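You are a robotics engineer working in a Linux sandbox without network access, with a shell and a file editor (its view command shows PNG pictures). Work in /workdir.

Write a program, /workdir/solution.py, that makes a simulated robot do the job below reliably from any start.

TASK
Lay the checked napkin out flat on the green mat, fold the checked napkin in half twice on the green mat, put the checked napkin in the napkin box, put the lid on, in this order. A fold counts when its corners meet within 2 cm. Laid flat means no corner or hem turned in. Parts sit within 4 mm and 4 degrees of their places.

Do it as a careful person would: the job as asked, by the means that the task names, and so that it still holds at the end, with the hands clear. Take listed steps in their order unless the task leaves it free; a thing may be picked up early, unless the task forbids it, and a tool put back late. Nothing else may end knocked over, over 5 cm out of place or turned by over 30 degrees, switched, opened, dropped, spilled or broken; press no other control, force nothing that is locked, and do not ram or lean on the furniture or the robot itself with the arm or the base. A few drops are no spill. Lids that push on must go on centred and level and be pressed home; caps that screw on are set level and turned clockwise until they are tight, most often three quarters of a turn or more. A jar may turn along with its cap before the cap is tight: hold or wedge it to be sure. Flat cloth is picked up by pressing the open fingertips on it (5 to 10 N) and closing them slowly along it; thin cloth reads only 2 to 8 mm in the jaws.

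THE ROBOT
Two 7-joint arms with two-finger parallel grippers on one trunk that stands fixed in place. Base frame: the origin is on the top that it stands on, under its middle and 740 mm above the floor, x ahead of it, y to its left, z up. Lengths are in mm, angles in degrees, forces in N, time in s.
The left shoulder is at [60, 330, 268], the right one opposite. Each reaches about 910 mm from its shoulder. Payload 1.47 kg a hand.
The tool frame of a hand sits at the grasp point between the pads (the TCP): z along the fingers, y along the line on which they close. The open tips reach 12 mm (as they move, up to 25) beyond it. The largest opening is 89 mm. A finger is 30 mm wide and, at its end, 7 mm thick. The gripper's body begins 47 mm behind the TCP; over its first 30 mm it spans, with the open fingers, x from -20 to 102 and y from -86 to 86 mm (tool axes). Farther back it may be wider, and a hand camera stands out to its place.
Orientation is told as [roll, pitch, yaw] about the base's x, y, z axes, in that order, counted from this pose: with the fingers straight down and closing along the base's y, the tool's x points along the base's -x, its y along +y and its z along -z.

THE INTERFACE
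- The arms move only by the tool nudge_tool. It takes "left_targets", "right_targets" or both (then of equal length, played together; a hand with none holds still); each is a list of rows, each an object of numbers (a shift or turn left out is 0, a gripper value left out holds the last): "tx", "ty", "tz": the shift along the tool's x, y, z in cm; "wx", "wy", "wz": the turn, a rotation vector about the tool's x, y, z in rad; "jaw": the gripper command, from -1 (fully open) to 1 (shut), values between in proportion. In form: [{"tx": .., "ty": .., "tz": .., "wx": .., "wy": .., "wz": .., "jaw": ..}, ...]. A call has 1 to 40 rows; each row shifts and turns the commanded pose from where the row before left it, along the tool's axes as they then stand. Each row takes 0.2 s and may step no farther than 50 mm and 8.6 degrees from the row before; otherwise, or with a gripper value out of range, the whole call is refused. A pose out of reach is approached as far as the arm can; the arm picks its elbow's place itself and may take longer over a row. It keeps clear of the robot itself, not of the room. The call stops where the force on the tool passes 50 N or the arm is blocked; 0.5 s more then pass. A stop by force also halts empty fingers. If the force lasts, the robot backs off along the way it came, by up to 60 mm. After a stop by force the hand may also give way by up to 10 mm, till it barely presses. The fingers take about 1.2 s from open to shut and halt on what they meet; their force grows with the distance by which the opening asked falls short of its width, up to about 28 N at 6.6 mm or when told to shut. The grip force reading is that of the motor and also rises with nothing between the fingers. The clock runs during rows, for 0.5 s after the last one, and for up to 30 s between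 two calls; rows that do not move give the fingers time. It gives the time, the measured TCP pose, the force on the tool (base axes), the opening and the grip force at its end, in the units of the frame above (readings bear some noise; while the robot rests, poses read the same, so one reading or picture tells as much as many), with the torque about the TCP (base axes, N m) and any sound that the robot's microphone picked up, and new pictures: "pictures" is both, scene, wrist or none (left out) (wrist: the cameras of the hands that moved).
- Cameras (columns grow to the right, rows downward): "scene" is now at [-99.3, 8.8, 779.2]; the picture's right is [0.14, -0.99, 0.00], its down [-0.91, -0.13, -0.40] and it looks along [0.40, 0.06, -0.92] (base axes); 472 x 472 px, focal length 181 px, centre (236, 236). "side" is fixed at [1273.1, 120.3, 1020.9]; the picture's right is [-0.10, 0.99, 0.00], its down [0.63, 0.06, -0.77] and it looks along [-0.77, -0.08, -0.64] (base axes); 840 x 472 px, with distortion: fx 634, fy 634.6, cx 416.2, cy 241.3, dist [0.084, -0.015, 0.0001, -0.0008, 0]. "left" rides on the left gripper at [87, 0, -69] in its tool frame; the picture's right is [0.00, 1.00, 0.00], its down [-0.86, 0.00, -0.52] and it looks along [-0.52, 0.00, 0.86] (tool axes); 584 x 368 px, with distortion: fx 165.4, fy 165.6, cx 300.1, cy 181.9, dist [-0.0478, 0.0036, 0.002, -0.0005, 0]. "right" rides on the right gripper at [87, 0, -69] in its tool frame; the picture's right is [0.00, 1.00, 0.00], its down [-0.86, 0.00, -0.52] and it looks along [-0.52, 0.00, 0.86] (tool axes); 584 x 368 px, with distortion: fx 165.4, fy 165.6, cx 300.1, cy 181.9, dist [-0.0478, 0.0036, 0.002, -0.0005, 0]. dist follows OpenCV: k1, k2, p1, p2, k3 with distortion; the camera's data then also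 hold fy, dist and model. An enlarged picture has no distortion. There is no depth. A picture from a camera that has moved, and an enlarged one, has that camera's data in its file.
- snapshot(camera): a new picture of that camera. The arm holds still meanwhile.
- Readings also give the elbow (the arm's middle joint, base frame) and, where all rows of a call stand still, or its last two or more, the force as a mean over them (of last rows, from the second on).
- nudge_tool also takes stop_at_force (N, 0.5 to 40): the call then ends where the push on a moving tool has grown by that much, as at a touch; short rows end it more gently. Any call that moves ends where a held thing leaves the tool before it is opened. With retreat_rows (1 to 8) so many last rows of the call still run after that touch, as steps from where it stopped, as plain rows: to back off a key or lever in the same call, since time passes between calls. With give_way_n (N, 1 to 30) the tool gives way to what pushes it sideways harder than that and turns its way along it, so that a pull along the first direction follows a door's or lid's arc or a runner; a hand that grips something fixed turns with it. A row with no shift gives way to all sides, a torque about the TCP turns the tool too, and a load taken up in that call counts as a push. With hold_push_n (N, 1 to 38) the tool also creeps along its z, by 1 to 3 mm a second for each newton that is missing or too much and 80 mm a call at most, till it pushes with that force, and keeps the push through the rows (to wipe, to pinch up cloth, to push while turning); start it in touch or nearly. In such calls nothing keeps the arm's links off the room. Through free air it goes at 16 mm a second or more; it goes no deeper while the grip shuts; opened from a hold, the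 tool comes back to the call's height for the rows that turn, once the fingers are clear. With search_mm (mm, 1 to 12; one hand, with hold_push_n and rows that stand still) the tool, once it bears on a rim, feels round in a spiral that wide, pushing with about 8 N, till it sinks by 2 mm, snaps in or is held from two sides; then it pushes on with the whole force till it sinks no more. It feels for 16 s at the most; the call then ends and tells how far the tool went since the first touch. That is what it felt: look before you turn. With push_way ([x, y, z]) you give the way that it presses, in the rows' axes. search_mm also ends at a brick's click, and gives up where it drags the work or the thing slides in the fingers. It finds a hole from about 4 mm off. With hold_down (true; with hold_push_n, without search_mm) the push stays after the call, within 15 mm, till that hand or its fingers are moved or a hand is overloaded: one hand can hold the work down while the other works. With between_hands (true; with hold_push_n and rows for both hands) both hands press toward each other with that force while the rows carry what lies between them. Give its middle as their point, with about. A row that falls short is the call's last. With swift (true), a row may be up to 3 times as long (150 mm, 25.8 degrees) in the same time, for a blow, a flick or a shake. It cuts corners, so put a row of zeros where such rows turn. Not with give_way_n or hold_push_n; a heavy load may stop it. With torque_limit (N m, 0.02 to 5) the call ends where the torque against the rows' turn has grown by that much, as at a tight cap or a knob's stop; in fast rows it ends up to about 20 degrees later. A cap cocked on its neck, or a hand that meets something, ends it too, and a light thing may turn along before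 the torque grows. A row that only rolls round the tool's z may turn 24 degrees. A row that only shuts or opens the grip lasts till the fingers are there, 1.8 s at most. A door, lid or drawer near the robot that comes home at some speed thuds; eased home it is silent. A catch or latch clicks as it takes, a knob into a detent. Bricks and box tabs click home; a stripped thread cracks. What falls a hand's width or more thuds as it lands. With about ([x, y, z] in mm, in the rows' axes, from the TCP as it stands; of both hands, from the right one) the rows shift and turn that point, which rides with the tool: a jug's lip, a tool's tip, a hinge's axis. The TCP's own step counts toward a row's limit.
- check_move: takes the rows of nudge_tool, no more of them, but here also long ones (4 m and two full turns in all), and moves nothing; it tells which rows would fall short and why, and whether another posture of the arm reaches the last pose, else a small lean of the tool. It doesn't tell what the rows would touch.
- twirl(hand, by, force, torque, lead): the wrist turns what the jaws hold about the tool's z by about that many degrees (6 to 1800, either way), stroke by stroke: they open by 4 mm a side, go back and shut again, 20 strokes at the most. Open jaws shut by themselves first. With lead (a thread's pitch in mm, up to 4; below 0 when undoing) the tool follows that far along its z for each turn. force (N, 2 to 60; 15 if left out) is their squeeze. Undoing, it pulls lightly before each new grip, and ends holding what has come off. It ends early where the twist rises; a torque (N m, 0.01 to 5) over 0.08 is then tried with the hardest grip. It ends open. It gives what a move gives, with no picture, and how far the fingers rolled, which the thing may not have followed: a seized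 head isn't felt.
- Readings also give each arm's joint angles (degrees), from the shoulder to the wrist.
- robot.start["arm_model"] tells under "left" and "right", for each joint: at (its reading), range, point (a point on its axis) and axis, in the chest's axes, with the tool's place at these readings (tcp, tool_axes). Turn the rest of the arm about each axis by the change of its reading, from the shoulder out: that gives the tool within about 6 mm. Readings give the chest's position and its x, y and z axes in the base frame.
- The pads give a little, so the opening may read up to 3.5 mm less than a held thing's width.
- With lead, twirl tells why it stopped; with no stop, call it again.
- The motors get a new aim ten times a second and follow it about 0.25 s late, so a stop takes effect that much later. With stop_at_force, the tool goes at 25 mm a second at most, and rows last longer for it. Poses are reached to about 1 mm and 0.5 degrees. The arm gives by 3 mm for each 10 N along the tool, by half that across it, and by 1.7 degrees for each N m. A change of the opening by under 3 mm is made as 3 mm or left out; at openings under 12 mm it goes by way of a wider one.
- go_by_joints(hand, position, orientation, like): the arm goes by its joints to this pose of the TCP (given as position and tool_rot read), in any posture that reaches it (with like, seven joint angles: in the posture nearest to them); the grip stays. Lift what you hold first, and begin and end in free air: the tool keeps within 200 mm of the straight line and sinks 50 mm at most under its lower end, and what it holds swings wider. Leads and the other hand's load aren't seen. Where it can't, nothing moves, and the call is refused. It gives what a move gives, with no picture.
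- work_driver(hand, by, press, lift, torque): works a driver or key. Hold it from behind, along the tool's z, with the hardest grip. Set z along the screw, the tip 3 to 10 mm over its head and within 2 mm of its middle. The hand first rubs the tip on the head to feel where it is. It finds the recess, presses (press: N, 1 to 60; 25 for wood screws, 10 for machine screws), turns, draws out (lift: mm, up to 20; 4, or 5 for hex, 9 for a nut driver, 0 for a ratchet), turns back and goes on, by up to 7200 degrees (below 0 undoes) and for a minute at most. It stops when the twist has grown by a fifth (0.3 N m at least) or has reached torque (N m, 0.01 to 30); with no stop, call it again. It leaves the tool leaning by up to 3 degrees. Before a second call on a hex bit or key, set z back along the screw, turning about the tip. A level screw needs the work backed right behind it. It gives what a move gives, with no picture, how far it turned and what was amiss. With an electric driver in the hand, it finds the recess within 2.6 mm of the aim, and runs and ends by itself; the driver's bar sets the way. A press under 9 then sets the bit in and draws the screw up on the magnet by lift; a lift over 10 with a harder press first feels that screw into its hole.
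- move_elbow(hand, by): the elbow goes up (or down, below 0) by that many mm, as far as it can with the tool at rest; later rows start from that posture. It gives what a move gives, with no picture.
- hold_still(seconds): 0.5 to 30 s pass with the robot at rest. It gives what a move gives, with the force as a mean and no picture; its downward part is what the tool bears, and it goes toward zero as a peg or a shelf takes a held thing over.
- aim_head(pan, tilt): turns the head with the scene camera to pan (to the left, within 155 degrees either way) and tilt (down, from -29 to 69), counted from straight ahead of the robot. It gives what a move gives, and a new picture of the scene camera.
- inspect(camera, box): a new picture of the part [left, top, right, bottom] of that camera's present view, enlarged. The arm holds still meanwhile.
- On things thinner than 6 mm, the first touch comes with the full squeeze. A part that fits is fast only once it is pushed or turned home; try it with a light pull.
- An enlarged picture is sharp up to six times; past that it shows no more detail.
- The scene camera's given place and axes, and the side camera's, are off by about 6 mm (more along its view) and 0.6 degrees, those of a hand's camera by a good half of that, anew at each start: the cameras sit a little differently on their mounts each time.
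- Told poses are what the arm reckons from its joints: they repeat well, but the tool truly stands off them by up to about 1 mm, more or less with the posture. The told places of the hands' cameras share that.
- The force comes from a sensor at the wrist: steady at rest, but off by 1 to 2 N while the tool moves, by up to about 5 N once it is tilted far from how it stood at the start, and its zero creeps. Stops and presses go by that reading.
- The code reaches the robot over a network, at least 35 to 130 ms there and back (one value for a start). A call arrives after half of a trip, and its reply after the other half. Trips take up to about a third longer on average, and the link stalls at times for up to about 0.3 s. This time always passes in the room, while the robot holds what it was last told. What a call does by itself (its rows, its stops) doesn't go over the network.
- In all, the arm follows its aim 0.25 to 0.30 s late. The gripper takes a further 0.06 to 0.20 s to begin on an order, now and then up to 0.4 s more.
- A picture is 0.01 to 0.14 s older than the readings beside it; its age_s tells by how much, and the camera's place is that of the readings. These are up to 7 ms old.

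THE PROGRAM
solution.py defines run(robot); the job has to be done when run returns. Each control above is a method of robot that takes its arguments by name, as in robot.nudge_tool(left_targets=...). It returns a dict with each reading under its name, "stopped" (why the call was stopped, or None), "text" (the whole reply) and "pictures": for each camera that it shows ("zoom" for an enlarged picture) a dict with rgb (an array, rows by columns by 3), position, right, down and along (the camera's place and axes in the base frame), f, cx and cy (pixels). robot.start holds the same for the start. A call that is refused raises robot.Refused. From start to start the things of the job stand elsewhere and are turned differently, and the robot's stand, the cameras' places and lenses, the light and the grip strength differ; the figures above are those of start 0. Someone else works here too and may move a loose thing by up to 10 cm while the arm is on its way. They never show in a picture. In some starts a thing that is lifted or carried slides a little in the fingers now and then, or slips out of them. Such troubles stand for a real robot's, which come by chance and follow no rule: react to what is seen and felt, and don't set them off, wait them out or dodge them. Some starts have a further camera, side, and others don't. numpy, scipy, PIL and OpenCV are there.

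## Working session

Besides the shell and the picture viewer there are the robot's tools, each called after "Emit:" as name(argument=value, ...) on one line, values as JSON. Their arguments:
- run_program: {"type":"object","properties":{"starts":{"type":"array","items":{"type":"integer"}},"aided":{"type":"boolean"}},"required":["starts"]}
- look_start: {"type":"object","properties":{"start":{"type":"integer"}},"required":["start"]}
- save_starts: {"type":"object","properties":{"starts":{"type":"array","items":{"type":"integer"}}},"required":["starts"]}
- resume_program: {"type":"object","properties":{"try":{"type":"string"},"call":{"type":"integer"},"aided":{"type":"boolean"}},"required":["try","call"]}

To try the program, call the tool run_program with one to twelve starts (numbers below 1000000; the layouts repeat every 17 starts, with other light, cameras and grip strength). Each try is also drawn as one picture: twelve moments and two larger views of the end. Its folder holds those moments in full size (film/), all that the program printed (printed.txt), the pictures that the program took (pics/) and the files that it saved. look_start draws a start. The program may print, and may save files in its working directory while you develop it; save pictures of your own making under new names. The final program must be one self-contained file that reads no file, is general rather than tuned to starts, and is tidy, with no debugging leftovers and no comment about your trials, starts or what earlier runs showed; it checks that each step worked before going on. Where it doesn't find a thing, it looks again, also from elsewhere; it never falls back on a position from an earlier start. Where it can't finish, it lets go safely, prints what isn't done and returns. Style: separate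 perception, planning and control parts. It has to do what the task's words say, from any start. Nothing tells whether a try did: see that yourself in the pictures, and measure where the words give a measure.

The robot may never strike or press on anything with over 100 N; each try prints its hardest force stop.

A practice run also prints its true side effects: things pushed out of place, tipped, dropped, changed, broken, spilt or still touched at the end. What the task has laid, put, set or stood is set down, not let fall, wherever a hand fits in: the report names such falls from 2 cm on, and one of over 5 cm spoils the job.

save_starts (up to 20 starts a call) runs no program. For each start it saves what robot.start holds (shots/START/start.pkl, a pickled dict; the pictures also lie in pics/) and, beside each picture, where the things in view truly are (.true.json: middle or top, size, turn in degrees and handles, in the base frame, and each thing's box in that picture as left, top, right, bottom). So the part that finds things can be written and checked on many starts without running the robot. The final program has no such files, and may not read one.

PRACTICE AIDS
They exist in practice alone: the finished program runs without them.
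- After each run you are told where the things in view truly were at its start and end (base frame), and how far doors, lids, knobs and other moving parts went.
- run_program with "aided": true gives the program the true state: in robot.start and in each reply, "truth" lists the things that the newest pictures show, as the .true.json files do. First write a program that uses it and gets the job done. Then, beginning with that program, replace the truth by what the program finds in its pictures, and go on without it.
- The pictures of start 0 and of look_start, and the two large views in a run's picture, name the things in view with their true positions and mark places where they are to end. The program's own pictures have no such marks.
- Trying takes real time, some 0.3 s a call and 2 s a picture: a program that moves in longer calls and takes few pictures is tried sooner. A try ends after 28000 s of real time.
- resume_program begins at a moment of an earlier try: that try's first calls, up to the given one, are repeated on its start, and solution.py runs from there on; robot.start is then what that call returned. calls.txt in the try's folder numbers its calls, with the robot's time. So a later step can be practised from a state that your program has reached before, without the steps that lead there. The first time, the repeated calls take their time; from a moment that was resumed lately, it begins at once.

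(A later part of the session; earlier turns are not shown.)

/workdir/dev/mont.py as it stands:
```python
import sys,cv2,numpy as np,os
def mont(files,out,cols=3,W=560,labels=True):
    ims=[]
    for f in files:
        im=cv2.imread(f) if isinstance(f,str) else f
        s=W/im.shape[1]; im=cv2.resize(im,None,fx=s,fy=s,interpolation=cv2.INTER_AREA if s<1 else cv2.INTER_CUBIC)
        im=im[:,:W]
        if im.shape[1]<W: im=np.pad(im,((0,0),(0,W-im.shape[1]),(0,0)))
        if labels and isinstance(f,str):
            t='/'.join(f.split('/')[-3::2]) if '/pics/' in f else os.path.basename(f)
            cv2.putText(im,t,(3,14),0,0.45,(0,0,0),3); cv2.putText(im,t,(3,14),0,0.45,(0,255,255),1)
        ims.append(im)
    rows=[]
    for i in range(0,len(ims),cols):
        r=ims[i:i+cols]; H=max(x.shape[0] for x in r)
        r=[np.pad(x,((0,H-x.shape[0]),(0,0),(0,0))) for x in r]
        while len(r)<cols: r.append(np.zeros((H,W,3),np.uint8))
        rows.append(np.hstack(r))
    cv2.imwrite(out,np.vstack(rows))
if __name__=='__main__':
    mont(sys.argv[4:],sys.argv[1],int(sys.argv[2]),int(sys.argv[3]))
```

```bash
cd /workdir; cat src/d_control.py
```

```text
# ======================================================================================
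# Control
# ======================================================================================

WIDE_OPEN = 89.
PINCH_OPENING = 26.
COMPLIANCE = np.array([0.15, 0.15, 0.3])    # how far the arm gives for each newton
SCOOP_OPENING = 35.


class Arms:
    """Moves the hands along stances and keeps track of their commanded poses."""

    def __init__(self, robot):
        self.robot = robot
        self.readings = dict(robot.start)
        self.aim = {hand: self.measured(hand) for hand in HANDS}

    def call(self, control, **arguments):
        try:
            reply = getattr(self.robot, control)(**arguments)
        except self.robot.Refused as refusal:
            raise Setback(f'{control} was refused: {refusal}')
        self.readings.update(reply)
        return reply

    def measured(self, hand):
        turn = Rotation.from_euler('xyz', self.readings[f'{hand}_tool_rot'], degrees=True)
        axis = turn.apply(UP)
        lean = unit(np.cross(UP, axis)) * np.degrees(np.arccos(np.clip(axis[2], -1, 1)))
        yaw = (Rotation.from_rotvec(lean, degrees=True).inv() * turn).as_rotvec(degrees=True)[2]
        position = self.readings[f'{hand}_position']
        wound = self.readings[f'{hand}_joint angles'][6] * (1 if hand == 'left' else -1)
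        expected = easy_yaw(hand, position) + wound
        return pose_at(position, position[2], expected + wrap(yaw - expected), lean)

    def opening(self, hand):
        return self.readings[f'{hand}_opening']

    def push(self, hand):
        return self.readings[f'{hand}_force'][2]

    def holds(self, hand):
        return self.opening(hand) > 0.5

    def stance(self, hands, xy=(0., 0.), z=0.):
        return {hand: shifted(self.aim[hand], xy, z) for hand in hands}

    def move(self, stances, opening=None, step=40., may_stop=False, guarded=True, **options):
        """Moves through the stances; `opening` is one for all of them or a list. Tells whether it was stopped."""
        openings = opening if isinstance(opening, list) else [opening] * len(stances)
        hands = list(stances[0])
        rows, last = [], self.aim
        for stance, jaws in zip(stances, openings):
            change = {hand: stance[hand] - last[hand] for hand in hands}
            count = int(max(max(length(c[:3]) / step, length(c[3:]) / 8.4) for c in change.values())) + 1
            rows += [({hand: last[hand] + change[hand] * (k + 1) / count for hand in hands}, jaws)
                     for k in range(count)]
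            last = stance
        if guarded and min(pair_slack({**self.aim, **stance}) for stance, _ in rows) < min(pair_slack(self.aim), 0) - 12:
            raise Setback('the hands would come too close to each other')
        for first in range(0, len(rows), 40):
            stopped = self.send(hands, rows[first:first + 40], options)
            if stopped and not may_stop:
                raise Setback(stopped)
            if stopped:
                return True
        return False

    def send(self, hands, rows, options):
        targets, aim = {f'{hand}_targets': [] for hand in hands}, dict(self.aim)
        for stance, jaws in rows:
            for hand in hands:
                axes = tool_axes(aim[hand])
                shift = axes.T @ (stance[hand] - aim[hand])[:3] / 10
                turn = Rotation.from_matrix(axes.T @ tool_axes(stance[hand])).as_rotvec()
                row = dict(zip(('tx', 'ty', 'tz', 'wx', 'wy', 'wz'), map(float, [*shift, *turn])))
                if jaws is not None:
                    row['jaw'] = float(np.clip(1 - 2 * jaws / WIDE_OPEN, -1, 1))
                targets[f'{hand}_targets'].append(row)
                aim[hand] = stance[hand]
        stopped = self.call('nudge_tool', **targets, **options)['stopped']
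        for hand in hands:
            pose = self.measured(hand)
            pose[:3] -= COMPLIANCE * self.readings[f'{hand}_force']
            error = pose - aim[hand]
            if 'hold_push_n' not in options and (length(error[:3]) > 15 or length(error[3:]) > 6):
                stopped = stopped or f'the {hand} hand fell short of its aim'
            self.aim[hand] = aim[hand] + error * (1 if stopped else np.array([1, 1, 1, 0.3, 0.3, 0.3]))
        return stopped

    def wait(self, hands, rows=1, opening=None, **options):
        self.move([self.stance(hands)] * rows, opening, **options)

    def travel(self, goal, opening=WIDE_OPEN):
        """Takes empty hands through free air; a hand with no goal goes out of the way."""
        goal = {**REST, **goal}
        stances = plan_travel(self.aim, goal)
        self.move(stances, [None] + [opening] * (len(stances) - 1), step=49)

    def check_grip(self, hands):
        if not all(self.holds(hand) for hand in hands):
            raise Setback('the fingers are empty')

    def press(self, hands, force):
        for _ in range(4):
            self.wait(hands, 2, hold_push_n=force)
            if all(self.push(hand) > 0.5 * force for hand in hands):
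                return

    def pinch(self, stance, opening=PINCH_OPENING):
        """Presses the open fingers onto the cloth and shuts them; this takes the top layer alone."""
        self.travel({hand: raised(pose) for hand, pose in stance.items()}, opening)
        for wider in (0, 8, 16):
            self.move([{hand: shifted(pose, z=z) for hand, pose in stance.items()} for z in (14, 2.5)], opening + wider)
            self.press(stance, 5 + wider / 5)
            self.wait(stance, opening=0, hold_push_n=5 + wider / 5)
            self.move([self.stance(stance, z=14)], may_stop=True)
            stance = {hand: pose for hand, pose in stance.items() if not self.holds(hand)}
            if not stance:
                return
        raise Setback('the fingers are empty')

    def scoop(self, stance, inward, opening):
        """Pins the cloth with the inner finger and sweeps its edge up with the outer one; this takes all layers."""
        self.travel({hand: raised(pose) for hand, pose in stance.items()}, opening)
        self.move([{hand: shifted(pose, z=z) for hand, pose in stance.items()} for z in (18, 4.5)])
        self.press(stance, 7)
        openings = list(np.arange(opening - 6, 11, -6)) + [0.] * 4
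        self.move([self.stance(stance, inward * (opening - max(o, 3)) / 2) for o in openings], openings)
        self.move([self.stance(stance, z=14)])
        self.check_grip(stance)

    def stretch(self, widest):
        """Parts the hands until the cloth between them is taut, and tells how far apart they may be."""
        apart = self.aim['left'][:2] - self.aim['right'][:2]
        half = unit(apart) * max(widest - length(apart), 0) / 2
        self.move([{'left': shifted(self.aim['left'], half), 'right': shifted(self.aim['right'], -half)}],
                  step=3.5, may_stop=True, stop_at_force=2.5)
        self.check_grip(HANDS)
        return length(self.aim['left'][:2] - self.aim['right'][:2]) - 6

    def smooth_out(self, hands, stroke):
        """Opens the fingers while they press, which undoes their pinch, and draws the cloth along."""
        self.press(hands, 3)
        self.move([self.stance(hands)] * 3 + [self.stance(hands, stroke), self.stance(hands, stroke, 30)],
                  [12, 19, PINCH_OPENING, None, None], step=8)

    def let_fall_outward(self, hands, inward):
        """Opens the hands by their outer fingers alone, so that the held hem falls outward, and rises."""
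        openings = [12., 20., 28., 28.]
        self.move([self.stance(hands, -inward * o / 2) for o in openings], openings)
        DEV.peek(self, 'open')
        self.move([self.stance(hands, z=45)], step=15)


class Eyes:
    """Takes pictures, and keeps what it has learnt about the mounts of the hands' cameras."""

    def __init__(self, arms):
        self.arms = arms
        self.mounts = {camera: np.zeros(6) for camera in (*HANDS, 'scene')}

    def snapshot(self, camera):
        return View(self.arms.call('snapshot', camera=camera)['pictures'][camera], self.mounts[camera])

    def close_up(self, camera, points, view=None):
        """An enlarged view that shows the points, as far as the camera's present view has them."""
        view = view or self.snapshot(camera)
        pixels = view.project(points)
        pixels = pixels[np.isfinite(pixels).all(1)]
        size = view.picture['rgb'].shape[1::-1]
        low = np.clip(pixels.min(0, initial=1e4), 0, size)
        high = np.clip(pixels.max(0, initial=-1e4), 0, size)
        if min(high - low) < 12:
            return view
        reply = self.arms.call('inspect', camera=camera, box=[int(v) for v in (*low, *high)])
        return View(reply['pictures']['zoom'], self.mounts[camera])

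    def turn_head(self, pan, tilt):
        return View(self.arms.call('aim_head', pan=pan, tilt=tilt)['pictures']['scene'])
```

```bash
cd /workdir; cat src/e_job.py; cat dev/hook.py dev/build.py dev/lib.py dev/sum.sh dev/ed.py
```

```text
# ======================================================================================
# The job
# ======================================================================================

OWN_HAND = {'box': 'left', 'lid': 'right'}
HEAD_TURNS = ((0, 58), (25, 55), (-25, 55), (0, 40))


class Job:
    def __init__(self, robot):
        self.arms = Arms(robot)
        self.eyes = Eyes(self.arms)
        self.mat = None
        self.blocks = {}
        self.homes = {}
        self.held_edge = None
        self.corners = None

    # ----- looking --------------------------------------------------------------------

    def search(self, find):
        """What a finder makes of the head camera's pictures, tried with the head turned several ways."""
        self.arms.travel({})
        for pan, tilt in HEAD_TURNS:
            found = find(self.eyes.turn_head(pan, tilt))
            if found is not None:
                return found
        found = find(self.view_from('right', survey_pose(np.array([420., -60.]))))
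        if found is None:
            raise GiveUp('something that the job needs is not to be seen')
        return found

    def view_from(self, hand, pose):
        self.arms.travel({hand: pose})
        return self.eyes.snapshot(hand)

    def picture_of(self, block, hand, view):
        return self.eyes.close_up(hand, replace(block, side=block.side + 50).vertices(), view).picture

    def locate(self, name, hand, yaw=None):
        """Measures the box or the lid from straight above, following it if it has been moved."""
        for attempt in range(5):
            block = self.blocks[name]
            view = self.view_from(hand, hover_pose(hand, block.centre, 230, yaw))
            rough = find_blocks(view).get(name)
            fitted = rough and fit_block([self.picture_of(rough, hand, view)], rough, self.eyes.mounts[hand])
            if fitted:
                found = fitted[0]
            else:
                found = rough or self.search(lambda seen: find_blocks(seen).get(name))
            self.blocks[name] = replace(found, yaw=block.yaw + wrap(found.yaw - block.yaw, 90))
            DEV.note('locate', name, bool(fitted), self.blocks[name])
            if fitted and length(found.centre - block.centre) < 40:
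                return self.blocks[name]
        raise Setback(f'the {name} could not be measured')

    def calibrate(self, name):
        """Finds how a hand's camera sits on its mount, from views of a block at several turns and heights."""
        hand = OWN_HAND[name]
        for attempt in range(3):
            block = self.locate(name, hand)
            middle = easy_yaw(hand, block.centre)
            poses = [hover_pose(hand, block.centre + shift, z, middle + turn) for shift, z, turn in
                     (((50, 0), 340, 75), ((0, 0), 190, 75), ((0, 0), 190, -75), ((-40, 0), 340, -75))]
            pictures = [self.picture_of(block, hand, self.view_from(hand, pose)) for pose in poses]
            fitted = fit_block(pictures, replace(block, side=(BOX if name == 'box' else LID).side),
                               self.eyes.mounts[hand], calibrate=True, reaches=(12, 6, 3, 3))
            DEV.note('calibrate', name, fitted)
            if fitted and length(fitted[0].centre - block.centre) < 12:
                self.blocks[name], self.eyes.mounts[hand] = fitted
                return

    def survey(self):
        """Looks at the napkin from above."""
        for shift in ((0, 0), (-30, -120), (-30, 100)):
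            self.arms.travel({'right': survey_pose(work_centre(self.mat) + shift)})
            rim = np.array(list(itertools.product(*zip(self.mat.low - 20, self.mat.high + 20))))
            cloth = find_cloth(self.eyes.close_up('right', at_height(rim, 0)), self.mat)
            if cloth:
                DEV.show(cloth)
                return cloth
        raise GiveUp('the napkin is not on the mat')

    # ----- box and lid ----------------------------------------------------------------

    def take(self, name, hand, grip):
        opening = 26 if name == 'box' else 72
        self.arms.travel({hand: raised(grip)}, opening)
        self.arms.move([{hand: shifted(grip, z=32 if name == 'box' else 20)}])
        self.arms.move([{hand: grip}], step=5, stop_at_force=8)
        self.arms.wait([hand], opening=0)
        if not self.arms.holds(hand) or (self.arms.opening(hand) > 30) != (name == 'lid'):
            raise Setback(f'the grip on the {name} failed')

    def release(self, hand):
        self.arms.wait([hand], opening=min(self.arms.opening(hand) + 24, WIDE_OPEN), may_stop=True)
        self.arms.move([{hand: raised(self.arms.aim[hand])}], step=25, may_stop=True)

    def carry(self, name, hand, goal, obstacles=(), cloth=None):
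        """Brings the box or the lid to a goal, just clear of the table, and sees that it got there."""
        for attempt in range(6):
            try:
                block = self.locate(name, hand)
                if length(block.centre - goal.centre) < 12 and abs(block.yaw - goal.yaw) < 5:
                    return
                others = [b.corners() for other, b in self.blocks.items() if other != name]
                route = plan_route(block, goal, others + list(obstacles), self.mat)
                poses = route and plan_carry(name, block, route, hand, cloth)
                if not poses:
                    raise GiveUp(f'there is no way to carry the {name}')
                self.take(name, hand, poses[0])
                self.homes.setdefault(name, block)
                try:
                    self.arms.move([{hand: shifted(pose, z=8)} for pose in poses], step=30)
                    self.arms.move([{hand: poses[-1]}], step=3, may_stop=True, stop_at_force=3)
                finally:
                    self.blocks[name] = carried(block, poses[0], self.arms.aim[hand])
                self.release(hand)
            except Setback as setback:
                DEV.note('SETBACK', setback)
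                self.release(hand)
        raise GiveUp(f'the {name} could not be moved')

    def clear_mat(self):
        self.mat = self.search(find_mat)
        for name in ('box', 'lid'):
            self.blocks[name] = self.search(lambda view: find_blocks(view).get(name))
        self.calibrate('box')
        self.calibrate('lid')
        overview = self.view_from('right', survey_pose(work_centre(self.mat)))
        self.mat = find_mat(overview) or self.mat
        cloth = find_cloth(overview, self.mat)
        DEV.note('mat', self.mat)
        for name in ('box', 'lid'):
            hand = OWN_HAND[name]
            view = self.view_from(hand, hover_pose(hand, self.blocks[name].centre, 340))
            places = parking_places(name, self.blocks[name], self.mat)
            own = replace(self.blocks[name], side=260).corners()
            free = [p for p in places if clutter(view, replace(p, side=p.side + 50).corners(), own) < 0.03]
            DEV.note('parking', name, [round(clutter(view, replace(p, side=p.side + 50).corners(), own), 2) for p in places])
            self.carry(name, hand, free[0] if free else max(places, key=lambda p: p.centre[0]), cloth=cloth)

    # ----- laying flat ----------------------------------------------------------------

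    def set_cloth_down(self):
        """Lowers whatever cloth the hands still hold onto the mat and lets go."""
        arms, anyway = self.arms, dict(may_stop=True, guarded=False)
        holding = [hand for hand in HANDS if arms.opening(hand) < 12 and arms.holds(hand) and arms.aim[hand][2] > 45]
        empty = [hand for hand in HANDS if hand not in holding]
        if empty:
            arms.wait(empty, 2, PINCH_OPENING, **anyway)
            arms.move([{hand: raised(arms.aim[hand]) for hand in empty}], **anyway)
        if holding:
            if empty:
                arms.move(plan_travel(arms.aim, {**arms.aim, empty[0]: REST[empty[0]]}), **anyway)
            middle = np.mean([arms.aim[hand][:2] for hand in holding], 0)
            shift = np.clip(middle, work_centre(self.mat) - 70, work_centre(self.mat) + 70) - middle
            over = arms.stance(holding, shift)
            arms.move([over, {hand: pose_at(pose, TIP + 12, pose[3]) for hand, pose in over.items()}], step=25, **anyway)
            arms.wait(holding, 2, PINCH_OPENING, **anyway)

    def hang(self, hand, grip, path):
        self.arms.pinch({hand: grip}, 34)
        self.arms.move([{hand: pose} for pose in path[:2]])
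        self.arms.wait([hand], 3)
        self.arms.move([{hand: pose} for pose in path[2:]], step=28)
        self.arms.smooth_out([hand], 10 * unit((path[-1] - path[-2])[:2]))

    def spread(self, hold, lay):
        self.arms.pinch(lay.grasp.stance(lay.grasp.middle, 0), PINCH_OPENING if hold.depth == SHALLOW else 32)
        self.arms.move(lay.lift())
        gap = self.arms.stretch(hold.span + 14)
        DEV.note('gap', lay.grasp.gap, '->', gap)
        self.arms.move(lay.stances(gap), step=24)
        DEV.peek(self.arms, 'laid', hold.depth == SHALLOW)
        self.arms.smooth_out(HANDS, 25 * lay.course)
        self.held_edge = -lay.course if hold.depth == SHALLOW else None

    def lay_flat(self):
        last_move, spreads, setbacks = None, 0, 0
        for attempt in range(10):
            try:
                cloth = self.survey()
                DEV.stage(self, 'unfold')
                self.corners = flat_corners(cloth)
                if self.corners is not None and self.mat.margin(self.corners) > 0:
                    return
                holds = unfolding_holds(cloth, last_move, self.held_edge) if spreads < 7 else []
                plans = ((hold, lay) for hold in holds if (lay := plan_spread(hold, self.mat)))
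                plan = next(itertools.islice(plans, setbacks // 2, None), None)
                if plan:
                    DEV.show(cloth, plan[0].places, f'spread {plan[0].depth} {plan[0].span:.0f} turn {plan[1].turn:.0f} {heading(plan[1].course):.0f} {plan[1].profile[0][0]}')
                    self.spread(*plan)
                    last_move, spreads, setbacks = 'spread', spreads + 1, 0
                    continue
                plans = list(plan_hangs(cloth, self.mat, last_move))
                if not plans:
                    raise GiveUp('the napkin is out of reach')
                DEV.show(cloth, [plans[setbacks % len(plans)][1][:2]], 'hang')
                self.hang(*plans[setbacks % len(plans)])
                last_move, spreads, setbacks = 'hang', 0, 0
            except Setback as setback:
                DEV.note('SETBACK', setback)
                setbacks += 1
                self.set_cloth_down()
        raise GiveUp('the napkin would not lie flat')

    # ----- folding --------------------------------------------------------------------

    def lower_corners(self, lay):
        """The corners of the half that lies on the mat, each seen by the hand that will come down on it."""
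        corners = []
        for hand, pose in lay.grasp.stance(lay.origin, 0, lay.turn, lay.grasp.gap + 2 * INSET).items():
            place, window = pose[:2], np.array([[-1, -1], [1, 1], [-1, 1], [1, -1]]) * 95 + pose[:2]
            cloth = find_cloth(self.eyes.close_up(hand, at_height(window, 0)), self.mat, window=tuple(window[:2]))
            corner = cloth and corner_near(cloth, place, lay.course, unit(lay.origin - place))
            DEV.show(cloth) if cloth else None
            DEV.note('lower', hand, corner, 'planned', place)
            if corner is None:
                raise Setback('a lower corner is not to be seen')
            corners.append(corner)
        return corners

    def fold_over(self, lay, offset):
        """With the edge in hand, trails the free half onto the mat and lays the edge onto its corners."""
        self.arms.move(lay.lift(), step=35)
        self.arms.wait(HANDS, 4)
        self.arms.move(lay.stances(), step=18)
        lower = self.lower_corners(lay)
        self.arms.move(plan_landing(lay, lower, offset), step=15)
        DEV.peek(self.arms, 'landed')
        self.arms.let_fall_outward(HANDS, normal_toward(lower[0] - lower[1], lay.course))
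        self.held_edge = lay.course

    def fold_once(self):
        holds = sorted(edge_holds(self.corners, SHALLOW),
                       key=lambda hold: 0 if self.held_edge is None else -hold.inward @ self.held_edge)
        lay = plan_fold(holds, self.mat, (90, -90, 80, 100, -80, -100), NAPKIN - SHALLOW - 12)
        if lay is None:
            raise Setback('no edge of the flat napkin is within reach')
        DEV.note('fold1', lay.turn, lay.course, lay.origin, lay.grasp)
        self.arms.pinch(lay.grasp.stance(lay.grasp.middle, 0))
        self.fold_over(lay, 13)
        cloth = self.survey()
        self.corners = outer_square(cloth)
        DEV.note('FOLD1', side_lengths(self.corners), flaws(cloth, self.corners))
        DEV.stage(self, 'folded once')

    def fold_again(self):
        inset = (side_lengths(self.corners).min() - NARROW_GAP) / 2
        holds = [hold for hold in edge_holds(self.corners, BITE - 1.5, inset) if length(np.subtract(*hold.places)) < 200]
        lay = plan_fold(holds, self.mat, (0, 180), NAPKIN - BITE)
        if lay is None:
            raise Setback('no end of the folded napkin is within reach')
        DEV.note('fold2', lay.turn, lay.course, lay.origin, lay.grasp)
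        grasp = lay.grasp
        self.arms.scoop(grasp.stance(grasp.middle - grasp.inward * (SCOOP_OPENING - 3) / 2, 0, lean=-3.5),
                        grasp.inward, SCOOP_OPENING)
        self.fold_over(lay, 15)
        cloth = self.survey()
        self.corners = outer_square(cloth)
        DEV.note('FOLD2', side_lengths(self.corners), flaws(cloth, self.corners))
        DEV.stage(self, 'folded twice')

    # ----- packing --------------------------------------------------------------------

    def pack(self):
        box = self.locate('box', 'left')
        self.corners = outer_square(self.survey())
        edge = min(edge_holds(self.corners, BITE - 1.5), key=lambda hold: hold.inward @ self.held_edge)
        lay = plan_packing(replace(edge, places=[np.mean(edge.places, 0)]), box)
        if lay is None:
            raise Setback('there is no way to bring the napkin to the box')
        DEV.note('pack', lay.turn, lay.course, lay.origin, lay.grasp)
        grasp = lay.grasp
        self.arms.scoop(grasp.stance(grasp.middle - grasp.inward * (SCOOP_OPENING - 3) / 2, 0, lean=-5),
                        grasp.inward, SCOOP_OPENING)
        self.arms.move(lay.lift(), step=30)
        DEV.peek(self.arms, 'hanging')
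        self.arms.move(lay.stances(), step=15)
        self.arms.let_fall_outward(grasp.places, -lay.course)
        self.locate('box', 'left')
        DEV.stage(self, 'packed')

    # ----- closing the box ------------------------------------------------------------

    def lid_in_hand(self, hand, lid, grip):
        """Measures where the lid hangs in the fingers."""
        pose = self.arms.measured(hand)
        rise = pose[2] - grip[2]
        expected = replace(carried(lid, grip, pose), foot=rise, top=LID.top + rise)
        fitted = fit_block([self.eyes.snapshot(hand).picture], expected, self.eyes.mounts[hand], reaches=(14, 6, 3))
        DEV.note('in hand', expected, fitted and fitted[0])
        return fitted[0] if fitted else expected

    def put_lid_on(self, hand):
        box = self.locate('box', hand)
        lid = self.locate('lid', hand)
        plan = plan_capping(lid, box, hand)
        if plan is None:
            raise Setback('the lid is out of reach')
        grip, seat = plan
        self.take('lid', hand, grip)
        self.lid_in_hand(hand, lid, grip)
        over = shifted(riding_pose(grip, lid, seat), z=BOX.top + 7)
        self.arms.move([{hand: shifted(grip, z=BOX.top + 7)}, {hand: over}], step=25)
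        self.arms.move([{hand: over}])
        held = self.lid_in_hand(hand, lid, grip)
        over = riding_pose(self.arms.measured(hand), held, seat)
        self.arms.move([{hand: over}])
        self.arms.move([{hand: pose_at(over, grip[2] + 15, over[3])}], step=3, may_stop=True, stop_at_force=6)
        DEV.note('skirt', self.arms.measured(hand)[2] - grip[2])
        self.arms.wait([hand], 5, hold_push_n=8)
        DEV.note('skirt', self.arms.measured(hand)[2] - grip[2])
        self.arms.wait([hand], 5, hold_push_n=18)
        DEV.note('skirt', self.arms.measured(hand)[2] - grip[2])
        self.release(hand)
        self.view_from(hand, hover_pose(hand, box.centre, 260))

    def close_box(self):
        self.carry('box', 'left', self.homes.get('box', self.blocks['box']))
        hand = 'right'
        if plan_capping(self.blocks['lid'], self.blocks['box'], hand) is None:
            self.carry('lid', hand, relay_place(self.blocks['lid'], self.blocks['box'], self.mat))
            hand = 'left'
        DEV.stage(self, 'box home')
        self.put_lid_on(hand)
        self.arms.travel({})


def run(robot):
    job = Job(robot)
    job.clear_mat()
    try:
        job.lay_flat()
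        job.fold_once()
        job.fold_again()
        job.pack()
    except (Setback, GiveUp) as trouble:
        DEV.note('TROUBLE', trouble)
        job.set_cloth_down()
        job.homes['box'] = job.blocks['box']
    job.close_box()


# ---- development hook (not in the final program) ----
import time as _time, pickle as _pickle, glob as _glob, traceback as _tb, os as _os
np.set_printoptions(precision=1, suppress=True, linewidth=220)
class _Dev:
    def __init__(s): s.f=open('log.txt','a',buffering=1); s.n=0; s.k=0; s.t0=_time.time(); s.truth={}; s.clock=0; s.base=0
    def note(s,*a): print('  NOTE',*[round(float(x),1) if isinstance(x,(float,np.floating)) else x for x in a],file=s.f)
    def show(s,cloth,marks=None,text=''):
        t=cloth.top; im=np.ascontiguousarray(np.clip(t.rgb,0,255).astype(np.uint8)[::-1,::-1,::-1]); H,W=im.shape[:2]
        px=lambda p:(int(round(W-1-(p[1]-t.low[1])/t.step)),int(round(H-1-(p[0]-t.low[0])/t.step)))
        if marks is None: s.k+=1
        for c in cloth.corners:
            if c.quality>0.15: cv2.putText(im,'%d'%(c.quality*100),px(c.place-c.inward*24+[-6,14]),0,0.6,(0,0,255) if c.quality>0.4 else (255,0,0),2)
        for p in (marks if marks is not None else []): cv2.drawMarker(im,px(p),(0,0,0),cv2.MARKER_CROSS,16,2)
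        for p in s.truth.get('checked napkin',{}).get('own_corners',[]): cv2.circle(im,px(p),3,(255,255,0),1)
        cv2.putText(im,f'call {s.n+s.base} '+text,(4,H-8),0,0.6,(255,255,255),2)
        cv2.imwrite(f'top_{s.k:02d}.png',im)
        if text: s.note('plan',text)
    def stage(s,job,name):
        st={k:v for k,v in job.__dict__.items() if k not in('arms','eyes')}
        st['blocks']={k:dict(v.__dict__) for k,v in job.blocks.items()}; st['homes']={k:dict(v.__dict__) for k,v in job.homes.items()}; st['mat']=dict(job.mat.__dict__)
        _pickle.dump((s.clock,st,job.eyes.mounts,job.arms.aim),open(f'state_{s.n+s.base:04d}.pkl','wb')); s.note('STAGE',name,'call',s.n+s.base)
    def restore(s,job,folder):
        clock=job.arms.readings['clock']; best=None
        for f in sorted(_glob.glob(f'/workdir/runs/{folder}/state_*.pkl')):
            d=_pickle.load(open(f,'rb'))
            if d[0]<=clock+0.3: best=d; s.base=int(f[-8:-4])
        c,st,mounts,aim=best; job.__dict__.update(st); job.eyes.mounts=mounts
        job.blocks={k:Block(**v) for k,v in st['blocks'].items()}; job.homes={k:Block(**v) for k,v in st.get('homes',{}).items()}; job.mat=Mat(**st['mat'])
        s.note('restored',c,clock)
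    def peek(s,arms,tag,on=True,box=(210,130,390,270)):
        if PEEK and on:
            for h in HANDS:
                d=arms.call('inspect',camera=h,box=list(box)); cv2.imwrite(f'peek_{s.n+s.base:04d}_{tag}_{h[0]}.png',d['pictures']['zoom']['rgb'][:,:,::-1])
    def wrap(s,robot):
        dev=s
        class Proxy:
            start=robot.start; Refused=robot.Refused
            def __getattr__(p,name):
                def f(**k):
                    d=getattr(robot,name)(**k); dev.n+=1; dev.clock=d.get('clock',dev.clock)
                    opts={a:b for a,b in k.items() if 'targets' not in a}; rows=len(k.get('left_targets') or k.get('right_targets') or [])
                    hs=[h for h in HANDS if h+'_targets' in k]
                    print(f"[{dev.n+dev.base} {_time.time()-dev.t0:.0f}s c{dev.clock}] {name[:5]} {rows or ''} {opts or ''}",*[f"{h[0]}:{np.array(d[h+'_position'])} {np.array(d[h+'_tool_rot'])} F{d[h+'_force']} o{d[h+'_opening']} g{d[h+'_gripper_force']:.0f} j{[round(x) for x in d[h+'_joint angles'][2::2]]}" for h in hs],file=dev.f)
                    for l in d['text'].split('\n'):
                        if not l.startswith(('left_','right_','clock','chest','head ')) and 'times; it has' not in l and 'joints allow' not in l and l!='taken' and 'stops so far' not in l: print('    !',l,file=dev.f)
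                    for t in d.get('truth') or []:
                        if 'centre' in t and d.get('pictures') and 'shirt' not in t['name']:
                            old=dev.truth.get(t['name']); dev.truth[t['name']]=t
                            if 'own_corners' in t:
                                if old is None or old['own_corners']!=t['own_corners']:
                                    C=np.array(t['own_corners']); D=np.linalg.norm(C[:,None]-C,axis=-1)
                                    print('  TRUE napkin',C.astype(int).tolist(),'open',t['lies_open'],'top',t['top_z'],'d',np.round(D[[0,1,2,3,0,1],[1,2,3,0,2,3]]).astype(int).tolist(),file=dev.f)
                            elif old is None or (old['centre'],old['yaw'])!=(t['centre'],t['yaw']): print('  TRUE',t['name'],t['centre'],t['yaw'],'tilt',t.get('tilt'),t.get('foot_top_z'),file=dev.f)
                    return d
                return f
        return Proxy()
DEV=_Dev(); PEEK=True
_run=run
def run(robot):
    try: (experiment if 'experiment' in globals() else _run)(DEV.wrap(robot))
    except Exception: DEV.note('EXCEPTION',_tb.format_exc()); print(_tb.format_exc()[-600:])
import sys,glob,re
src=''.join(open(f).read() for f in sorted(glob.glob('/workdir/src/?_*.py')))
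if len(sys.argv)>1 and sys.argv[1]=='final':
    src=''.join(l for l in src.splitlines(True) if 'DEV.' not in l)
else:
    src+=open('/workdir/dev/hook.py').read()
    if len(sys.argv)>1: src+=open(sys.argv[1]).read()
compile(src,'solution.py','exec'); open('/workdir/solution.py','w').write(src); print(len(src.splitlines()),'lines')
import sys,os,glob,json,pickle
import numpy as np,cv2
sys.path.insert(0,'/workdir/dev')
from mont import mont
np.set_printoptions(precision=1,suppress=True,linewidth=200)
def load_src(parts='ab'):
    src=''.join(open(f).read() for f in sorted(glob.glob('/workdir/src/[%s]_*.py'%parts)))
    import types; m=types.ModuleType('S'); sys.modules['S']=m
    class D:
        def __getattr__(s,k): return lambda *a,**k:None
    m.DEV=D(); exec(compile(src,'src','exec'),m.__dict__); return m
def load(png):
    p=json.load(open(png[:-4]+'.json')); p['rgb']=cv2.imread(png)[:,:,::-1].copy(); return p
def draw(cloth,marks=(),crop=None):
    t=cloth.top; im=np.ascontiguousarray(np.clip(t.rgb,0,255).astype(np.uint8)[::-1,::-1,::-1]); H,W=im.shape[:2]
    px=lambda p:(int(round(W-1-(p[1]-t.low[1])/t.step)),int(round(H-1-(p[0]-t.low[0])/t.step)))
    for p in cloth.outline[::2]: cv2.circle(im,px(p),0,(255,0,255),-1)
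    for c in cloth.corners:
        col=(0,0,255) if c.quality>0.4 else (255,0,0)
        cv2.circle(im,px(c.place),4,col,1); cv2.putText(im,'%d'%(c.quality*100),px(c.place-c.inward*22+[-6,14]),0,0.6,col,2)
    for p in marks: cv2.drawMarker(im,px(p),(0,0,0),cv2.MARKER_CROSS,14,2)
    return im

def survey_of(S,run,call):
    """cloth, mat, state of the survey that ended at that call"""
    clock,st,mounts,aim=pickle.load(open(f'/workdir/runs/{run}/state_{call:04d}.pkl','rb'))
    mat=S.Mat(**st['mat']); n=pic_of(run,call)
    return S.find_cloth(S.View(load(n),mounts['right']),mat),mat,st,mounts,aim
def pic_of(run,call):
    L=[l for l in open(f'/workdir/runs/{run}/log.txt') if l.startswith('[') and l.split()[3].startswith('inspe')]
    k=[int(l.split()[0][1:]) for l in L].index(call)
    return sorted(glob.glob(f'/workdir/runs/{run}/pics/*_zoom.png'))[k]
#!/bin/bash
# usage: sum.sh RUN starts...
r=$1; shift
for s in "$@"; do echo "=== $s"; grep -E "NOTE (plan|gap|SETBACK|TROUBLE|flat|FOLD|lower|skirt|STAGE [^u]|EXC|PACK|LID)|TRUE napkin \[|^    !" runs/${r}_start$s/log.txt | grep -v "changed by as much" | sed -e 's/  NOTE //; s/  TRUE napkin /   T /; s/; the commanded pose.*//; s/, /,/g' | cut -c1-150; done
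class Ed:
    def __init__(s,name):
        import glob; s.p=glob.glob(f'/workdir/src/{name}_*.py')[0]; s.s=open(s.p).read()
    def rep(s,a,b):
        assert s.s.count(a)==1,(s.s.count(a),a); s.s=s.s.replace(a,b); return s
    def between(s,a,b,new):
        i=s.s.index(a); j=s.s.index(b,i+1) if b else len(s.s); s.s=s.s[:i]+new+s.s[j:]; return s
    def save(s): open(s.p,'w').write(s.s)
```

```bash
cd /workdir; nproc; ls runs | tail -20; ls runs/022_start0 | head -80; python3 dev/mont.py v/m.png 5 380 runs/022_start0/top_*.png
```

```text
2
020_start15
020_start3
020_start4
020_start7
021_start0
021_start12
021_start14
021_start15
021_start3
021_start4
021_start7
021_start9
022_start0
022_start12
022_start14
022_start15
022_start3
022_start4
022_start7
022_start9
calls.txt
film
film.png
log.txt
peek_0136_laid_l.png
peek_0137_laid_r.png
peek_0151_laid_l.png
peek_0152_laid_r.png
peek_0167_laid_l.png
peek_0168_laid_r.png
peek_0183_laid_l.png
peek_0184_laid_r.png
pics
printed.txt
solution.py
state_0073.pkl
state_0087.pkl
state_0100.pkl
state_0107.pkl
state_0114.pkl
state_0127.pkl
state_0142.pkl
state_0158.pkl
state_0174.pkl
state_0189.pkl
state_0230.pkl
top_01.png
top_02.png
top_03.png
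top_04.png
top_05.png
top_06.png
top_07.png
top_08.png
top_09.png
top_10.png
```

View /workdir/v/m.png

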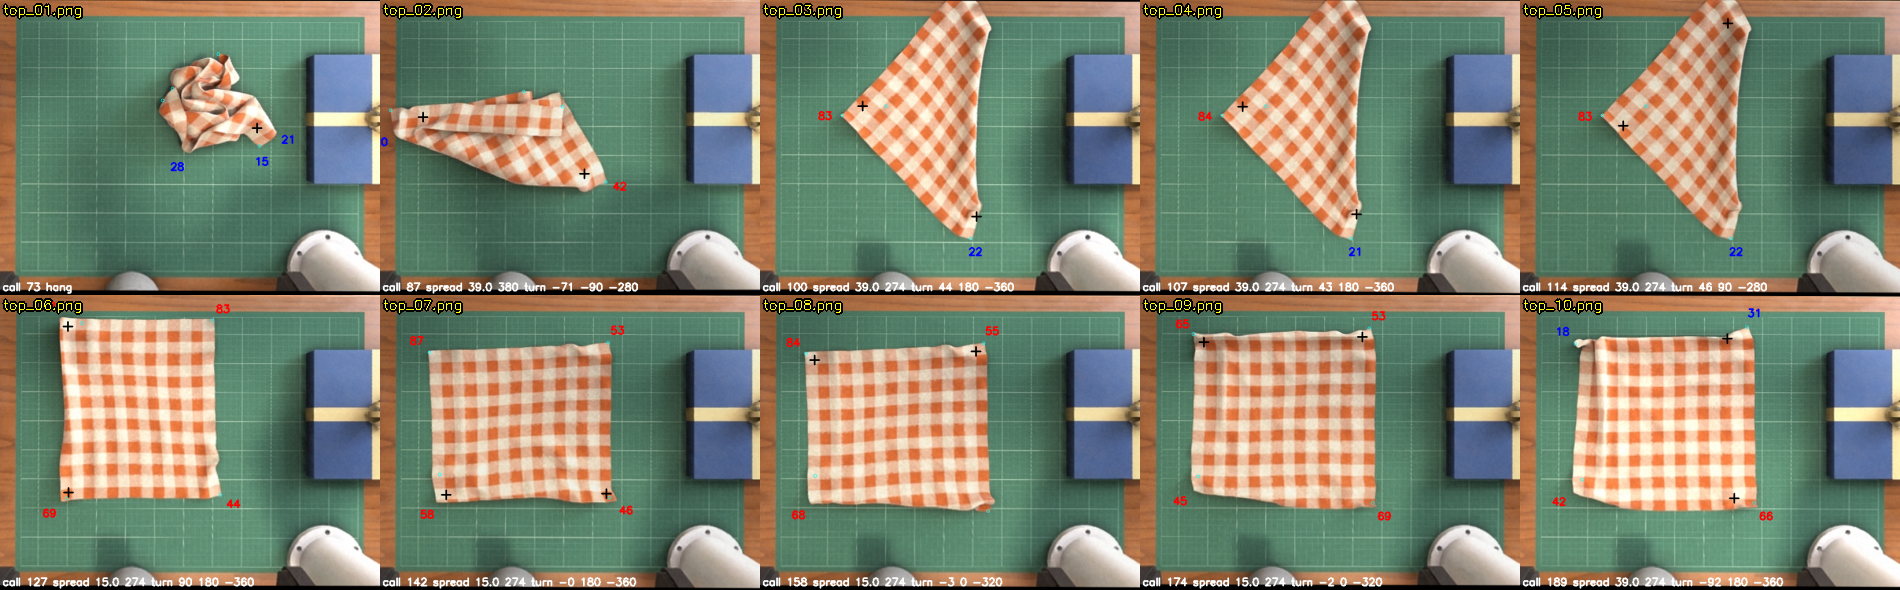

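```bash
cd /workdir; dev/sum.sh 022 0 | head -50; python3 dev/mont.py v/m.png 5 380 runs/022_start15/top_*.png runs/022_start12/top_*.png
```

```text
=== 0
   T [[425,-151,1],[345,-53,2],[364,-71,24],[273,-226,24]] open 0.2 top 53.0 d [127,34,180,171,103,189]
   T [[425,-150,1],[345,-54,2],[365,-71,24],[266,-221,1]] open 0.21 top 53.0 d [125,34,181,174,102,185]
flat? [170.9 192.8 149.9 115.4] stray 24.4 short 35.9 skew 80.3 area 147.5
plan hang
   T [[360,-21,1],[204,-163,1],[334,-88,9],[328,209,1]] open 0.4 top 27.0 d [211,150,297,232,72,392]
flat? [212.6 277.9  70.6 392.7] stray 20.5 short 45.7 skew 112.5 area 202.7
plan spread 39.0 380 turn -71 -90 -280
gap 296.2 -> 353.0
   T [[319,85,13],[106,-137,1],[335,10,1],[538,-123,-8]] open 0.59 top 17.0 d [308,272,243,303,78,432]
flat? [234.8 288.1 378.2 339. ] stray 26.9 short 79.6 skew 286.5 area 243.8
plan spread 39.0 274 turn 44 180 -360
    ! right hand out of reach,approached as far as the arm can: row 2 (row 2: the arm would meet the robot's body; short by 23.0 mm and 0.0 degrees)
SETBACK the right hand fell short of its aim
flat? [232.4 290.5 377.6 340.3] stray 26.3 short 78.8 skew 286.5 area 243.8
plan spread 39.0 274 turn 43 180 -360
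    ! right hand out of reach,approached as far as the arm can: row 2 (row 2: the arm would meet the robot's body; short by 21.0 mm and 0.0 degrees)
SETBACK the right hand fell short of its aim
flat? [232.6 290.1 378.2 339.4] stray 26.9 short 79.0 skew 286.1 area 243.9
plan spread 39.0 274 turn 46 90 -280
gap 253.5 -> 268.3
   T [[167,112,1],[173,-154,1],[475,-140,6],[470,86,1]] open 0.81 top 17.0 d [266,302,226,304,398,382]
flat? [273.  310.2 266.5 312.7] stray 7.0 short 3.4 skew 3.2 area 290.4
plan spread 15.0 274 turn 90 180 -360
gap 287.1 -> 283.1
   T [[183,-168,3],[447,-168,1],[432,142,6],[218,121,1]] open 0.79 top 24.0 d [264,310,215,291,398,369]
   T [[182,-168,3],[446,-168,1],[432,142,6],[218,121,1]] open 0.79 top 24.0 d [264,310,215,291,398,368]
   T [[168,-169,1],[436,-167,1],[419,142,6],[208,124,1]] open 0.8 top 21.0 d [268,310,212,296,400,370]
flat? [307.4 274.7 316.9 259.6] stray 8.9 short 4.1 skew 0.5 area 289.7
plan spread 15.0 274 turn -0 180 -360
gap 276.8 -> 281.0
   T [[183,-169,1],[446,-164,1],[434,145,6],[223,133,1]] open 0.8 top 27.0 d [263,309,211,305,402,371]
   T [[145,-167,3],[435,-159,1],[417,148,6],[206,132,1]] open 0.84 top 23.0 d [290,308,212,305,416,370]
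flat? [314.2 289.1 314.2 260.7] stray 8.2 short 3.0 skew 11.5 area 295.1
plan spread 15.0 274 turn -3 0 -320
gap 279.0 -> 280.4
   T [[141,-170,13],[433,-162,0],[423,127,12],[194,133,1]] open 0.88 top 20.0 d [292,289,229,308,410,380]
   T [[159,-175,13],[461,-169,1],[451,135,6],[205,127,1]] open 0.91 top 19.0 d [302,304,246,306,426,391]
flat? [321.3 317.8 313.1 275.5] stray 9.8 short 11.9 skew 15.1 area 306.8
plan spread 15.0 274 turn -2 0 -320
gap 274.4 -> 272.5
   T [[144,-172,14],[434,-158,0],[407,132,2],[192,125,1]] open 0.88 top 18.0 d [291,291,215,301,402,372]
   T [[159,-177,14],[463,-165,1],[434,132,7],[199,120,1]] open 0.89 top 18.0 d [305,298,235,300,414,388]
flat? [321.5 306.3 300.3 293.7] stray 19.7 short 25.8 skew 10.0 area 304.9
plan spread 39.0 274 turn -92 180 -360
gap 276.1 -> 280.1
TROUBLE the napkin would not lie flat
   T [[167,133,9],[173,-141,1],[467,-173,11],[477,135,1]] open 0.91 top 21.0 d [274,296,308,310,429,411]
SETBACK the grip on the lid failed
   T [[166,133,8],[173,-142,1],[465,-163,17],[474,133,1]] open 0.91 top 20.0 d [275,293,297,308,421,408]
```

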